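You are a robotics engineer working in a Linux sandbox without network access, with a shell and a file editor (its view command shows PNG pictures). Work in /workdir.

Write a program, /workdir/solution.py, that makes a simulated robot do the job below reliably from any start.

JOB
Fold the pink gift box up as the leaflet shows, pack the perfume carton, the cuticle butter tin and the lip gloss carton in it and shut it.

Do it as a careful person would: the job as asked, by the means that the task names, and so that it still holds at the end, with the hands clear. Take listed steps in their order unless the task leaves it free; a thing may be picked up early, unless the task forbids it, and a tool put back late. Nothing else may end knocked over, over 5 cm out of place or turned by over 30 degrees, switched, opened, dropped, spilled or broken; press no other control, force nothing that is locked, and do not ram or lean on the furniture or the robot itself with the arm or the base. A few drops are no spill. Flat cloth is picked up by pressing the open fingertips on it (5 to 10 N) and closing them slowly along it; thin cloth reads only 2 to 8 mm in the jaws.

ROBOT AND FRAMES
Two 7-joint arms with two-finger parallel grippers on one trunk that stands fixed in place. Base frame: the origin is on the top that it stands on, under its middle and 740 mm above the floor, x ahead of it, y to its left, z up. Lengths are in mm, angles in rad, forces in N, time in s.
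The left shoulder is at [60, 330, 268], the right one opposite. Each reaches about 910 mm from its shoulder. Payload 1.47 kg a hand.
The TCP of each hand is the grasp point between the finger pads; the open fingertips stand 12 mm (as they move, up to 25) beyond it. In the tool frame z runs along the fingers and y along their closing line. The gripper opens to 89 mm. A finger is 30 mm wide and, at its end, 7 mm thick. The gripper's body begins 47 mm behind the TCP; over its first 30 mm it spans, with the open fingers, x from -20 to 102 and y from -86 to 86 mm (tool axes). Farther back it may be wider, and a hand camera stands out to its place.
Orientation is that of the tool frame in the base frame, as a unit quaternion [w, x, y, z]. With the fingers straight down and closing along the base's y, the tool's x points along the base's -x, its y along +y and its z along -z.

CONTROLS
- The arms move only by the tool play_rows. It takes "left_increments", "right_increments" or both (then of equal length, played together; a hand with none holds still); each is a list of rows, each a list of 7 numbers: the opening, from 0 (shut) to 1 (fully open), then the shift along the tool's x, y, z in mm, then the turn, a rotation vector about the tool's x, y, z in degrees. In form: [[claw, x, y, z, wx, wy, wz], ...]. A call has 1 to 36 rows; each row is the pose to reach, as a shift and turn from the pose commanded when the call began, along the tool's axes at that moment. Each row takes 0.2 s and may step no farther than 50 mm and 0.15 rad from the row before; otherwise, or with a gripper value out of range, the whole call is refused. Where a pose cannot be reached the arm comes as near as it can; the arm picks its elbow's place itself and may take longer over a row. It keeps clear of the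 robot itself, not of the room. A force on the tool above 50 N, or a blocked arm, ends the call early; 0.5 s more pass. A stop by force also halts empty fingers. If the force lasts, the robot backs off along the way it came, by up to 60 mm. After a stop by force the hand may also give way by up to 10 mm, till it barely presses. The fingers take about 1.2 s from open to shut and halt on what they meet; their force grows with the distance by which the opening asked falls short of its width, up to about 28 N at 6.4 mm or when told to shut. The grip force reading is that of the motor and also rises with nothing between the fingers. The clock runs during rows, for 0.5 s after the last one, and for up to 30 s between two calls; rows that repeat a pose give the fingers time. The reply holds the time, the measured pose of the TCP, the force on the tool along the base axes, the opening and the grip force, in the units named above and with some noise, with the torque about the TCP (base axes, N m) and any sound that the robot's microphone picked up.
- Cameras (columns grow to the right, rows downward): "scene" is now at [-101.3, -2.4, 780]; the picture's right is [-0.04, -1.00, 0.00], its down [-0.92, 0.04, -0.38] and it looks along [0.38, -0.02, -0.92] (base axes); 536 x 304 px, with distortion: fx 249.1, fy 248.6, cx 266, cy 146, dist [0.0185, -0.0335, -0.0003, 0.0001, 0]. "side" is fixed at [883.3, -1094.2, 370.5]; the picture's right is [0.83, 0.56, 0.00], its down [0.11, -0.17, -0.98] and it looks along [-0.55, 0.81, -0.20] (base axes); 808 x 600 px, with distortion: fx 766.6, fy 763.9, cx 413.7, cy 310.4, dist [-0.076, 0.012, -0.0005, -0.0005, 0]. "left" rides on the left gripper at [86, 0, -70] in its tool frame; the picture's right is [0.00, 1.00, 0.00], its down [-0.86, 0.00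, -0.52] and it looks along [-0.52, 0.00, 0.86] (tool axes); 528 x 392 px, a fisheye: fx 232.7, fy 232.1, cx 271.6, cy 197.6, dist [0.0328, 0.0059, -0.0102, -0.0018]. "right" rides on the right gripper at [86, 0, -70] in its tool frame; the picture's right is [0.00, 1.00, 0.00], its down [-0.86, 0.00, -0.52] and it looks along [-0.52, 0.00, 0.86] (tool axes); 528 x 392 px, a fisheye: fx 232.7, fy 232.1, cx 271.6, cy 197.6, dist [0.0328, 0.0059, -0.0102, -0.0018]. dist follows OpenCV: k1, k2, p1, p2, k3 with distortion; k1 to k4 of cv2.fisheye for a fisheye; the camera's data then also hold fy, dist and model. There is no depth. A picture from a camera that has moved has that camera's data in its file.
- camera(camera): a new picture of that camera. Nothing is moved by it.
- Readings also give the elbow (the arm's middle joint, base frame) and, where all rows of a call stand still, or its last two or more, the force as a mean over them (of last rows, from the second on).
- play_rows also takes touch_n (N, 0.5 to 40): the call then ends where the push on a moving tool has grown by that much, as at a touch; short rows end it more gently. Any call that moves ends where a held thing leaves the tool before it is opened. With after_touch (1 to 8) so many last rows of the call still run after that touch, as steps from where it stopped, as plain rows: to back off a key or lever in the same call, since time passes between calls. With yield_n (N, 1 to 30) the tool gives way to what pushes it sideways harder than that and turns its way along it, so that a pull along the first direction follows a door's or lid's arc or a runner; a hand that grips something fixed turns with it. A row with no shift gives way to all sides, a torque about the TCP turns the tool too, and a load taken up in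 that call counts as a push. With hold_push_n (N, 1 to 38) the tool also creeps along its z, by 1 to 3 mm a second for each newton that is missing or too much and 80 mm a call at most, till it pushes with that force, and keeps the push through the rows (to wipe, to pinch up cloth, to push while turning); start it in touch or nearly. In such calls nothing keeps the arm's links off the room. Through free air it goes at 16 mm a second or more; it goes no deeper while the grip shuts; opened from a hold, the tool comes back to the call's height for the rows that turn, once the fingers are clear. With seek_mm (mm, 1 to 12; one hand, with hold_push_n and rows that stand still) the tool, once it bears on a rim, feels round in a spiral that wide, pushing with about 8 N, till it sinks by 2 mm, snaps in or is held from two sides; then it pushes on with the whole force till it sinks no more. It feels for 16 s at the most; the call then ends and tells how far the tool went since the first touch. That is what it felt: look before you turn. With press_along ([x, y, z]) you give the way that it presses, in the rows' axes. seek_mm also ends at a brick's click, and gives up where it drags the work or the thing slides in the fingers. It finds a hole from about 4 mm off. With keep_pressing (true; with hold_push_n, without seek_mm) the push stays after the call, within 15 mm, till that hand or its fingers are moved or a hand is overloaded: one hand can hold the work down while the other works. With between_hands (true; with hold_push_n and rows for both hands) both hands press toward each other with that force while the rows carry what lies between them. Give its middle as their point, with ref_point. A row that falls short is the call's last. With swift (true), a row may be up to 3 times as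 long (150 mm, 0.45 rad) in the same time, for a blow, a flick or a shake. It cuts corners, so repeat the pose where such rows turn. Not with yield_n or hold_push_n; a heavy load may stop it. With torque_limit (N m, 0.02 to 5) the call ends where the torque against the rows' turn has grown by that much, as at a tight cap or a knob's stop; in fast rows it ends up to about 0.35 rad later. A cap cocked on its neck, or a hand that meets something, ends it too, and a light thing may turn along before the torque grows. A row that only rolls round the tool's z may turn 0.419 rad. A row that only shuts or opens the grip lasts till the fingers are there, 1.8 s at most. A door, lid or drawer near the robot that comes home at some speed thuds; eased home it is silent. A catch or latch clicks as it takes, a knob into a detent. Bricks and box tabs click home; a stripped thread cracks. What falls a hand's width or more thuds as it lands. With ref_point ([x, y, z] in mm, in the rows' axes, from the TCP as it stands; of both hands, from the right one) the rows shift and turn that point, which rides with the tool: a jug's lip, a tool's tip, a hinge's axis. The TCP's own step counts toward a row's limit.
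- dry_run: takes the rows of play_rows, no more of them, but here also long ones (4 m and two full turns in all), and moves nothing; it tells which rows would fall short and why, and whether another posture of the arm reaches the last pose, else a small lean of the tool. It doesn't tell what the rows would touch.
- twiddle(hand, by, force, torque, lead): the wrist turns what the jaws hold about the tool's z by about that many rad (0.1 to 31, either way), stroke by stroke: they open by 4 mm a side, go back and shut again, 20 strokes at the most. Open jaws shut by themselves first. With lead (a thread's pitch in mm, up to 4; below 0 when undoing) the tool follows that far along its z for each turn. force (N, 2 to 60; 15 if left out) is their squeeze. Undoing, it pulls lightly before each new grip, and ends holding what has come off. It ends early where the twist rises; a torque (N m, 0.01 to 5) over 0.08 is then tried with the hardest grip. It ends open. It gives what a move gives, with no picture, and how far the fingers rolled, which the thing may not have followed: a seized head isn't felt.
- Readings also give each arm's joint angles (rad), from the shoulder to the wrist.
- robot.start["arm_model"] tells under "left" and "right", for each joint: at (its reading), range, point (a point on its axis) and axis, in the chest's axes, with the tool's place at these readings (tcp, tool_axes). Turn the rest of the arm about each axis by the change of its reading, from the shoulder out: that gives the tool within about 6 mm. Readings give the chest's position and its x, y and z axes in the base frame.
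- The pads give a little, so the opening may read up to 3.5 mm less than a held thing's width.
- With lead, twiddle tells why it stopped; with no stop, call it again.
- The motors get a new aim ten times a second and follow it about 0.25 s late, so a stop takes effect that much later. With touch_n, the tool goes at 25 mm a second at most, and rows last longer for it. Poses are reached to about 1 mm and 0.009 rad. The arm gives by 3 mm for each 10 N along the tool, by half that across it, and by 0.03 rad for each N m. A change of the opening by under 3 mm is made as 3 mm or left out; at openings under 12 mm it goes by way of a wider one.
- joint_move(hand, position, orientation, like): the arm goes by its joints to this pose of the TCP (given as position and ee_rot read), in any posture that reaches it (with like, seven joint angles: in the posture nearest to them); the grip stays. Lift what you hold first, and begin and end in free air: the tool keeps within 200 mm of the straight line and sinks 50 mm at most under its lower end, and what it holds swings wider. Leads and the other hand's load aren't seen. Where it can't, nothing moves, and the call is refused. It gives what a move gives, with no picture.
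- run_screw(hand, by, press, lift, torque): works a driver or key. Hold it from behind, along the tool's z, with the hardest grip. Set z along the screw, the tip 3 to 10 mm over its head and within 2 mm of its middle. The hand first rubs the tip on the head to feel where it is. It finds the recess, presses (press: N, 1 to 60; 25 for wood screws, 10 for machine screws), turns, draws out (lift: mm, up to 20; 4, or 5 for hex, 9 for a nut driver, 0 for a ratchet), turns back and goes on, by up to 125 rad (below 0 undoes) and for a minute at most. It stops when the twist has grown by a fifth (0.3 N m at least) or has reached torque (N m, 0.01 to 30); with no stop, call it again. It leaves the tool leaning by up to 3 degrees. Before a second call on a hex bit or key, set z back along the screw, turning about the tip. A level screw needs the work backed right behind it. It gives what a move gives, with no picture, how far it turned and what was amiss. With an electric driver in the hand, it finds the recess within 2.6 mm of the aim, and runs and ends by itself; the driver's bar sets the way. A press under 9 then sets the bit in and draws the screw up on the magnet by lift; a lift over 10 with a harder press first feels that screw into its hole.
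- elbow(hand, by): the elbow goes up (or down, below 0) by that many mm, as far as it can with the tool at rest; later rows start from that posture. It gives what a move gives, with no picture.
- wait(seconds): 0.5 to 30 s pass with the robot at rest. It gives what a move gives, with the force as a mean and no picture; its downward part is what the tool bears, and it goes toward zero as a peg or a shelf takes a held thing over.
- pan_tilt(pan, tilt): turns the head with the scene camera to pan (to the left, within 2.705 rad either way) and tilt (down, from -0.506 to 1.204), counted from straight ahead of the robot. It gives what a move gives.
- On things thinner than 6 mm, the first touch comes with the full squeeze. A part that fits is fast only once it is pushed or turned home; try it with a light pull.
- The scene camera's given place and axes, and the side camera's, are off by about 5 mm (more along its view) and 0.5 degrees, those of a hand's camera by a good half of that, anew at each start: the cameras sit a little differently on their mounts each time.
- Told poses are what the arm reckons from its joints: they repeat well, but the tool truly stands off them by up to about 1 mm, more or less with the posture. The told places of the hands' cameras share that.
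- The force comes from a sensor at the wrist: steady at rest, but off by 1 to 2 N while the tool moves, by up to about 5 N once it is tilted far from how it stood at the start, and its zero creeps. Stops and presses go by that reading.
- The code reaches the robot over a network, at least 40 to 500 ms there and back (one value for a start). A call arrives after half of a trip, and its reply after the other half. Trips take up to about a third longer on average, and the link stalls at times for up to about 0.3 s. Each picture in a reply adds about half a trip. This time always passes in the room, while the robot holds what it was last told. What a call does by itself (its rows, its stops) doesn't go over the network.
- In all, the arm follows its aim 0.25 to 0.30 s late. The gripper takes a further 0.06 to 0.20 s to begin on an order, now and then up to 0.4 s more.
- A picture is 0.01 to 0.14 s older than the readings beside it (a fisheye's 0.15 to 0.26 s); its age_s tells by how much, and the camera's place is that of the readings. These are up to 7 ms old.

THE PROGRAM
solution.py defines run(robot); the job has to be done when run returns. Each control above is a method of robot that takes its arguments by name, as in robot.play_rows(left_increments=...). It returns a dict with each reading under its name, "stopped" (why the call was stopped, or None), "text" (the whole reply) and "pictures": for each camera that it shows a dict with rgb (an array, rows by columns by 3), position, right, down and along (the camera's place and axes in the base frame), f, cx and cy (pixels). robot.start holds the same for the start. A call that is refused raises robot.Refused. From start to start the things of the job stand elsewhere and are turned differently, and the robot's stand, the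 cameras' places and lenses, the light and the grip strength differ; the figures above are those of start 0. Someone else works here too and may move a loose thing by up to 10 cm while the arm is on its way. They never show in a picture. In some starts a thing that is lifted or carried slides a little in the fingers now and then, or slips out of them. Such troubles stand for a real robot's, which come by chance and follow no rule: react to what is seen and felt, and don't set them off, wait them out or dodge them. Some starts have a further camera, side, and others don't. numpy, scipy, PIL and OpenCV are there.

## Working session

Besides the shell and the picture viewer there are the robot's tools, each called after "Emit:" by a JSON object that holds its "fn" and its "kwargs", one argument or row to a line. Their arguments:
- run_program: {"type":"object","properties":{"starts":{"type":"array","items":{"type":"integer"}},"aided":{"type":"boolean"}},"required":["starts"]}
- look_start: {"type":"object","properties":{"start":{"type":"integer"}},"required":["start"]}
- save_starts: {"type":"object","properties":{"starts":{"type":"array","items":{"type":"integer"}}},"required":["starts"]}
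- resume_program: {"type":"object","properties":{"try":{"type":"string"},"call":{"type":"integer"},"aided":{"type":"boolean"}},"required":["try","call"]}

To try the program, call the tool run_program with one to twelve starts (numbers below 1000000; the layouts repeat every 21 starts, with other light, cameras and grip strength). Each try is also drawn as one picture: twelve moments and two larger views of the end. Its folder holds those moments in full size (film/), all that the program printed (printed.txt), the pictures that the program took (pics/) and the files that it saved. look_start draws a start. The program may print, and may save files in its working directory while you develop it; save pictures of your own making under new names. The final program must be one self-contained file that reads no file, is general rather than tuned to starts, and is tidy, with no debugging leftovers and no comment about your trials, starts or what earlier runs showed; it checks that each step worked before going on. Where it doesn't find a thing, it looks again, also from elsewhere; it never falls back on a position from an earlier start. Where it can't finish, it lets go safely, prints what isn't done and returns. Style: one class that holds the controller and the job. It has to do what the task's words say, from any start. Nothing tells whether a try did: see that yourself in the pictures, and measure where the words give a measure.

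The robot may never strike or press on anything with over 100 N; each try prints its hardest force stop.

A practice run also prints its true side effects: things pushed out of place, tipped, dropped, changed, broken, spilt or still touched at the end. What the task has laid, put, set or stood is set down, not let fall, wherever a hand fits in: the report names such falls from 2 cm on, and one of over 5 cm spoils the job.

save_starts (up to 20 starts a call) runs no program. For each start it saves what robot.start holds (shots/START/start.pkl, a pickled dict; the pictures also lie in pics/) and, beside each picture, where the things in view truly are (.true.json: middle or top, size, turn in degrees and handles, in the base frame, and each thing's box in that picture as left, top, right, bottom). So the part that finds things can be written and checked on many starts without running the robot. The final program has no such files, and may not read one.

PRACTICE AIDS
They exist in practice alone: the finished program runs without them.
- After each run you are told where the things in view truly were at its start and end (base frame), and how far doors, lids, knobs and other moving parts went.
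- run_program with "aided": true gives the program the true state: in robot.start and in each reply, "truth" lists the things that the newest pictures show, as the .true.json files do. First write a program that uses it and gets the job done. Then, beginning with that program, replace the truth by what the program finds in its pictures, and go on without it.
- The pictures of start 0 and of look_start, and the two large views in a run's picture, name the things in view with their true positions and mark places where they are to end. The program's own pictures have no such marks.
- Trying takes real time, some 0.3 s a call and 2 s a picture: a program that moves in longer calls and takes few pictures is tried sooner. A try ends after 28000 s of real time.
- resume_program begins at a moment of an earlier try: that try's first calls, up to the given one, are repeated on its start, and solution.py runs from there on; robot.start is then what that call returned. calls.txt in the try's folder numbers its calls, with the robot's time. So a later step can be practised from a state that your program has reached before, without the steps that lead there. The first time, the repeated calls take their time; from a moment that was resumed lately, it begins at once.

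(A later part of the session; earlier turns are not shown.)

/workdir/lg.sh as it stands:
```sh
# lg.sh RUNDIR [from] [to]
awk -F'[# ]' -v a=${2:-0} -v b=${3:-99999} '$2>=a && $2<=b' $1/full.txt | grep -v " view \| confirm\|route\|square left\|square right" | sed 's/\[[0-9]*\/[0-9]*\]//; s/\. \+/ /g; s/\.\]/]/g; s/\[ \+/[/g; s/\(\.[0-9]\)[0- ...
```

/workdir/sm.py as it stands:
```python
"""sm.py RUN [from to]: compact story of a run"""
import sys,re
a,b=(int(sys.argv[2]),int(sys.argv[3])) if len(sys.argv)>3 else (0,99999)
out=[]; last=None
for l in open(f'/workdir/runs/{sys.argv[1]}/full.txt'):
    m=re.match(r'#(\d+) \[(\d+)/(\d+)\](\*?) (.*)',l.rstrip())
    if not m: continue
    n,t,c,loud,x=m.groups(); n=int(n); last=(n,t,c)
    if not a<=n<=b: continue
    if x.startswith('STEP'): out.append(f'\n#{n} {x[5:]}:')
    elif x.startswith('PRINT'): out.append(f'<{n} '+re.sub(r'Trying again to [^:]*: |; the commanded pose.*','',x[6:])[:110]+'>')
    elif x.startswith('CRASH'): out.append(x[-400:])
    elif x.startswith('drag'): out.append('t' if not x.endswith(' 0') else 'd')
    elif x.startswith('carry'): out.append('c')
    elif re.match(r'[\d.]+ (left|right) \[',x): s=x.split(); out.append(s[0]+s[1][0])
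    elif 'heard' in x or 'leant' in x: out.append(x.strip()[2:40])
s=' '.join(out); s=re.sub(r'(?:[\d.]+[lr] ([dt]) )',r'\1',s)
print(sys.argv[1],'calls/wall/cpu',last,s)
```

```bash
cd /workdir && f(){ W=${4:-128} sh lg.sh runs/072_start$1 $2 $3 | grep -v "STEP\|carry\|held thing\|None$\|PRINT" | sed 's/ l\[/ [/; s/ fe[+-]=[0-9]*//g; s/ be[+-]=[0-9]*//g; s/  */ /g'; }; echo 36; f 36 340 400; f 36 476 547; echo 31; f 31 498 540 | cut -c1-90;  f 31 612 752
```

```text
36
#344 look 3 0.9 [260 -336 75] err u+1.5 v+0.3 y-0.3 w+=0+3 i-=26-2
#358 look 1 0.8 [260 -181 90] err u+2.6 v+0.0 y-0.4 w+=0+4
#368 square 5.4 [3.6 -2.7 -18.7] | front=92 back=92 | [5 4 27] r[0 -1 0] [260 -181 90]
#370 raised | t-=16 i-=52 o-=90 front=91 | [3 3 26] r[-3 1 6] [260 -181 90]
#371 ridge [-85.1 -11.7 73.8] | t-=39 i-=50 o-=90 | [3 2 26] r[1 -0 11] [261 -181 90]
#372 ridge [-83.1 -11.6 68.9] | t-=70 i-=40 | [3 2 26] r[-1 -4 10] [261 -181 90]
#373 ridge [-79.9 -10 63.5] | t-=85 i-=45 | [3 2 26] r[2 -3 8] [261 -181 90]
#374 ridge [-78.5 -9.1 60.5] | t-=91 o-=88 | [3 3 26] r[2 -0 5] [261 -181 90]
#376 off | i-=29 t-=53 back=90 | [3 2 26] r[0 -1 0] [261 -181 90]
#379 rolled | i-=92 o-=89 t-=77 | [3 2 26] r[0 3 14] [261 -181 90]
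#380 shut 9.6 | i-=110 o-=90 t-=70 | [3 2 26] r[-14 -1 11] [261 -181 90]
#383 centred 9.6 [-93.3 -11.8 14.9] | | [2 2 25] r[3 -1 0] [261 -182 90]
#384 open | i-=104 t-=75 | [3 1 27] r[0 -1 -0] [261 -182 90]
#386 above | | [3 2 27] r[-0 -1 0] [261 -182 90]
#388 * ! heard: click, click
#388 pressed | t-=95 i-=86 o-=90 | [2 1 27] r[7 -2 28] [261 -182 90]
#400 look 3 0.8 [260 -180 89] err u-0.5 v-0.4 y+0.2 lid=0-0+2-1 w+=0+3
#479 look 3 0.8 [281 -179 90] err u+2.8 v+0.1 y-0.7 lid=-18-4 i+=25-1
#494 look 1 0.9 [260 -122 75] err u-0.5 v+0.4 y-0.4 lid=-18-4
#505 raised | t+=18 i+=44 o+=90 | [3 2 6] r[-2 -0 1] [259 -122 75]
#506 ridge [84.4 -10.7 74.8] | t+=32 i+=46 | [1 2 10] r[-2 -1 0] [259 -122 75]
#507 ridge [82.1 -10.5 70.7] | t+=64 i+=36 | [-1 -0 9] r[-2 -1 0] [259 -122 75]
#508 ridge [80.1 -10.2 65 ] | t+=94 i+=31 o+=88 | [-2 -1 6] r[-1 -1 1] [259 -122 75]
#509 ridge [78.5 -9.2 62.3] | t+=95 i+=34 | [-2 0 5] r[1 -1 0] [259 -122 75]
#511 off | i+=26 t+=56 o+=49 | [-1 0 -0] r[0 -0 0] [259 -122 75]
#514 rolled | i+=103 o+=90 t+=71 | [-0 0 7] r[2 -1 0] [260 -121 75]
#515 shut 9.2 | i+=108 t+=72 | [2 1 6] r[-1 -1 1] [259 -122 75]
#517 centred 9.2 [90.8 -10.8 12.8] | | [1 1 1] r[-1 -1 1] [260 -122 75]
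#518 open | i+=101 t+=78 | [-1 0 -0] r[0 -1 0] [260 -122 75]
#520 above | | [-1 0 -0] r[0 -1 0] [260 -122 75]
#521 * ! heard: click, click
#522 pressed | t+=95 i+=85 | [-4 -1 25] r[1 -1 0] [260 -122 75]
#541 look 4 0.8 [260 -122 75] err u+0.2 v-0.7 y-0.7 lid=-17-2 t+=95-3-5-4
#547 sight perf right 1.5 0.9 42 [0.8 1 -0.6] [261.8 224.4 13 ] (15, 0)
#547 sight cuti right 1.7 0.7 32 [0.6 1 0 ] [281.6 146.9 13 ] (15, 0)
#547 sight lip right 1.0 0.4 26 [0.8 24.7 0.9] [243.7 292 13 ] (15, 0)
#547 1.2 left [260.7 -122 74.3] (30, 1, {'left': np.float64(1.1), 'right': np.float64(2.1)})
31
#501 * look 3 0.8 [199 -121 -164] err u-1.0 v-1.0 y-0.7-1+81+3 o-=0+3 i-=24-4
#514 * look 1 0.7 [220 -79 105] err u+0.2 v+0.4 y+0.1-1+81+3 o-=0+4 i-=24-3
#522 square 15.1 [1.1 -2.9 -7.8] | front=93 | [6 6 26] r[0 0 -0] [223 -80 104]
#524 raised | i-=53 t-=18 o+=1 o-=89 | [4 2 27] r[0 0 6] [224 -80 104]
#525 ridge [-84.2 -12.3 73.1] | t-=35 i-=62 o-=88 | [4 2 26] r[0 -0 9] [224 -80 104]
#526 ridge [-84 -12.3 71.6] | t-=54 i-=46 o-=86 | [4 2 26] r[-2 -0 14] [224 -80 104]
#527 ridge [-80.4 -12.5 67.4] | t-=62 i-=53 o-=88 front=92 | [2 2 27] r[-2 -1 16] [224 -80
#528 ridge [-77.5 -12.3 64.2] | t-=59 i-=63 | [2 2 27] r[1 -0 13] [224 -80 104]
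#530 off | t-=58 | [2 2 26] r[1 0 -0] [224 -80 104]
#533 rolled | i-=120 o-=90 t-=48 back=72 | [3 1 27] r[9 3 14] [224 -78 104]
#534 shut 17.6 | t-=51 | [2 1 26] r[7 2 12] [224 -78 104]
#537 centred 18.0 [-85.9 -13.9 15.8] | i-=118 t-=52 back=73 | [3 1 27] r[-2 1 0] [224 -78 
#540 ! stopped in row 1 (left hand): the force on the tool passed its limit at 50 N (the r
#615 * look 4 0.6 [189 -5 106] err u-0.2 v-0.4 y-0.1 front=84+1 back=74+1 lid=-0-4+1-0+80+3+2 o-=52-2 
#630 * look 1 0.7 [201 -140 120] err u+0.2 v-0.4 y-0.0 lid=-0-4-0+80+3 t-=30+12 i-=69-11
#639 square 16.1 [-0.4 -2.7 -7.4] | front=93 | [8 2 26] r[1 -0 -0] [203 -140 120]
#641 rolled | i-=121 o-=90 t-=48 front=92 | [4 1 26] r[7 -0 11] [204 -140 121]
#642 shut 11.6 | i-=124 t-=53 | [4 1 26] r[-5 -3 5] [204 -140 120]
#645 centred 10.8 [-91.2 -11.5 13.2] | t-=54 back=75 | [4 1 26] r[-0 -0 0] [204 -140 120]
#646 open | i-=121 t-=47 | [3 1 26] r[10 3 5] [205 -141 120]
#648 above | t-=40 o+=2 i-=107 o-=89 t+=1 | [1 -1 26] r[0 -0 0] [210 -145 121]
#650 pressed | t-=47 i-=98 o+=1 | [-0 -0 26] r[9 -1 28] [210 -145 121]
#669 * look 4 0.6 [208 -145 120] err u-0.9 v-2.0 y+0.3 front=84+1 back=77-0 lid=-0+0-0-0+78+3+1 o-=52-
#680 square 15.8 [0 -3.3 -7.6] | o-=50 front=93 | [9 2 28] r[0 -0 0] [210 -146 120]
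#682 rolled | i-=124 o-=90 t-=48 front=92 | [3 1 27] r[1 -0 0] [210 -147 119]
#683 shut 11.2 | t-=53 | [4 1 27] r[-9 -1 0] [210 -147 119]
#685 centred 10.0 [-92.6 -10.7 11.5] | i-=123 t-=56 | [3 1 26] r[1 0 0] [210 -147 119]
#686 open | i-=121 t-=49 back=78 | [3 1 26] r[6 1 4] [210 -147 119]
#688 above | t-=44 o+=1 i-=112 o-=89 | [1 1 27] r[0 -0 0] [211 -150 119]
#690 pressed | t-=50 i-=101 o-=88 | [1 1 27] r[9 -3 26] [211 -150 119]
#713 * look 5 0.7 [209 -152 117] err u+0.3 v-2.6 y+0.5 front=84+1 back=78-0 lid=-0-0-0-0+77+3+1 o-=52-
#721 square 15.4 [0.6 -3.1 -7.5] | o-=50 front=93 | [9 2 27] r[1 -0 0] [213 -152 117]
#723 rolled | i-=124 o-=90 t-=49 front=92 | [4 0 26] r[-0 -1 0] [213 -152 117]
#724 shut 9.6 | t-=56 | [4 1 26] r[-6 -1 0] [213 -152 117]
#727 centred 9.2 [-92.2 -9.8 11.1] | i-=122 t-=57 | [4 1 26] r[-0 -0 -0] [213 -152 117]
#728 open | i-=120 t-=53 back=80 | [4 1 26] r[2 -0 1] [213 -152 117]
#730 above | t-=50 i-=114 | [3 1 26] r[1 -0 -0] [213 -153 117]
#732 pressed | t-=63 i-=84 o-=88 | [3 0 25] r[11 -4 24] [213 -153 117]
#734 ! stopped in row 1 (left hand): the force on the tool passed its limit at 50 N (the readings are from after the stop); t
#751 * look 3 0.7 [210 -155 115] err u-0.0 v-1.9 y+0.1 front=84+1 back=80+0 lid=-0+0-1-0+76+3+1 o-=52-
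```

```bash
cd /workdir
for r in 047 048 049 055; do echo == $r; grep -h "back=" runs/${r}_start9/printed.txt | cut -c1-150 | head -8; done; W=150 sh lg.sh runs/072_start31 520 523 | grep square;  W=150 sh lg.sh runs/072_start31 720 722 | grep square
```

```text
== 047
#176 look [285. -51.  75.] front=85 back=76 lid=6 tuck=24 fe+=81 be+=79 o+=44 t+=20 i+=9 fe-=-7 be-=-8
#184 nudge 0.0 22.3 [ 69.7  35.8 153.2] | front=91 fe-=-7 tuck=24 lid=15 back=93 be-=-8 i+=9 | l[0. 2. 1.] r[-0. -1. -0.] [285. -52.  75.] 1
#185 nudged 0.0 22.5 [ 70.5 133.3 234.3] | front=90 fe-=-7 back=86 be-=-8 tuck=24 lid=7 fe+=85 | l[-0.  0. -1.] r[-0. -0.  0.] [284. -52.  75.] 0
#188 entry 29.9 0.0 [236.1   0.1  41. ] | front=90 fe-=-7 i+=9 t+=20 back=86 be-=-8 o+=41 lid=7 | l[-0.  1. -0.] r[0. 0. 0.] [284. -52.  75.] 0
#190 roll 5 26.7 0.0 [91.5 -0.1 78.4] | t+=36 i+=14 front=90 fe-=-7 o+=90 fe+=90 be+=90 lid=6 back=82 | l[1. 1. 1.] r[-2.  0.  0.] [284. -52.  75.] 0
#191 roll 6 24.1 0.1 [83.6 -0.8 71.3] | t+=58 i+=18 front=90 fe-=-7 o+=90 fe+=90 be+=90 lid=6 back=82 | l[1. 1. 3.] r[-1. -0.  0.] [284. -52.  75.] 0
#192 roll 7 27.3 0.3 [82.8 -0.9 64.6] | t+=75 i+=20 o+=90 front=90 fe-=-7 fe+=90 be+=90 lid=6 back=82 | l[0. 0. 5.] r[-1. -0.  0.] [284. -52.  75.] 0
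#193 roll 8 24.4 0.5 [84.2 -0.5 59. ] | t+=82 i+=38 o+=90 fe+=90 be+=90 front=90 fe-=-7 lid=6 back=82 | l[ 8.  2. 11.] r[-5. -2. -0.] [284. -54.  76.]
== 048
#199 out 20.3 0.1 [ 90.  -17.7  79.1] | t+=76 front=90 fe-=-6 fe+=90 i+=103 o+=90 be+=90 back=83 be-=-8 | l[-0.  0. -1.] r[0. 0. 0.] [284. -52.  75.] 
#201 above 0.0 20.3 [88.1 -0.8 76. ] | t+=76 front=89 fe-=-6 i+=103 o+=90 fe+=90 be+=90 lid=-5 back=82 | l[ 2. -1.  4.] r[-1.  1.  2.] [283. -52.  76.
#202 down 68 0.0 19.6 [87.8 -0.7 70. ] | t+=76 i+=103 o+=90 front=89 fe-=-6 fe+=90 be+=90 lid=-5 back=82 | l[ 1. -1.  3.] r[-1.  2.  2.] [283. -52.  7
#203 down 66 0.0 20.1 [87.8 -0.5 68.2] | t+=75 i+=104 o+=90 front=89 fe-=-6 fe+=90 be+=90 lid=-6 back=82 | l[ 1. -1.  3.] r[-2.  2.  2.] [282. -52.  7
#204 down 64 0.0 20.1 [87.5 -0.8 67.3] | t+=75 i+=105 o+=90 front=89 fe-=-6 fe+=90 be+=90 lid=-6 back=82 | l[ 2. -1.  6.] r[-2.  2.  0.] [282. -52.  7
#205 down 62 0.0 19.6 [87.2 -1.2 66.8] | t+=76 i+=103 o+=90 front=90 fe-=-6 fe+=90 be+=90 lid=-6 back=82 | l[ 3. -0. 11.] r[-2.  2.  0.] [282. -52.  7
#206 down 60 0.0 22.1 [86.9 -1.4 66.5] | t+=78 i+=101 o+=90 front=90 fe-=-6 fe+=90 be+=90 lid=-6 back=82 | l[ 3.  2. 14.] r[-3.  2.  0.] [282. -53.  7
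#207 down 58 0.0 21.4 [86.8 -1.4 66.2] | t+=80 i+=99 o+=90 front=90 fe-=-6 fe+=90 be+=90 lid=-7 back=82 | l[ 4.  3. 19.] r[-2.  2.  0.] [282. -53.  76
== 049
#176 look [285. -51.  75.] front=85 back=76 lid=6 tuck=24 fe+=81 be+=79 o+=44 t+=20 i+=9 fe-=-7 be-=-8
#183 nudged | front=90 fe-=-7 back=86 tuck=24 be-=-8 lid=7 fe+=85 | l[-1.  0. -0.] r[ 0. -0.  0.] [284. -51.  75.] 0
#188 roll 0 | t+=37 i+=14 front=90 fe-=-7 o+=90 fe+=90 be+=90 lid=6 back=82 | l[1. 1. 1.] r[-2.  0. -0.] [283. -52.  75.] 0
#189 roll 1 | t+=61 i+=18 front=90 fe-=-7 o+=90 fe+=90 be+=90 lid=6 back=82 | l[1. 1. 3.] r[-2. -0. -0.] [284. -52.  75.] 0
#190 roll 2 | t+=74 i+=24 o+=90 fe+=90 front=90 fe-=-7 be+=90 lid=6 back=82 | l[-0.  1.  5.] r[-1.  0.  0.] [284. -52.  75.] 0
#191 roll 3 | t+=81 i+=49 o+=90 fe+=90 front=90 fe-=-7 be+=90 lid=6 back=83 | l[2. 2. 7.] r[-1. -1.  0.] [284. -52.  75.] 0
#192 roll 4 | t+=85 i+=54 o+=90 fe+=90 be+=90 front=90 fe-=-7 back=83 lid=6 | l[-1. -0.  2.] r[ 1.  0. -0.] [284. -51.  75.] 0
#193 roll 5 | t+=88 i+=57 o+=90 fe+=90 be+=90 front=90 fe-=-7 back=83 lid=6 | l[-1.  0.  1.] r[1. 0. 0.] [284. -51.  75.] 0
== 055
#314 look [260. 125. 105.] front=90 back=88 lid=-12 tuck=18 fe+=90 be+=90 o+=90 t+=94 i+=85 fe-=80 be-=86 i-=27
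#344 look [260. 125. 105.] front=90 back=88 lid=-12 tuck=18 fe+=90 be+=90 o+=90 t+=94 i+=85 fe-=90 be-=90 o-=90 t-=95 i-=85
#522  square 15.1 [1.1 -2.9 -7.8] | fe+=91 front=93 | l[6 6 26] r[0 0 -0] [223 -80 104]
#721  square 15.4 [0.6 -3.1 -7.5] | fe+=91 o-=50 fe-=88 front=93 | l[9 2 27] r[1 -0 0] [213 -152 117]
```

```bash
cd /workdir && wc src/*.py && nproc && free -g
```

```text
   217   1377   8859 src/a_base.py
   187   1349   9366 src/a_bb_vision.py
    22    212   1449 src/a_c_class.py
   146    782   7332 src/b_move.py
   318   2526  20427 src/c_plan.py
   300   2174  18880 src/d_see.py
   594   3939  33713 src/e_job.py
  1784  12359 100026 total
2
               total        used        free      shared  buff/cache   available
Mem:               3           0           3           0           0           3
Swap:              0           0           0
```

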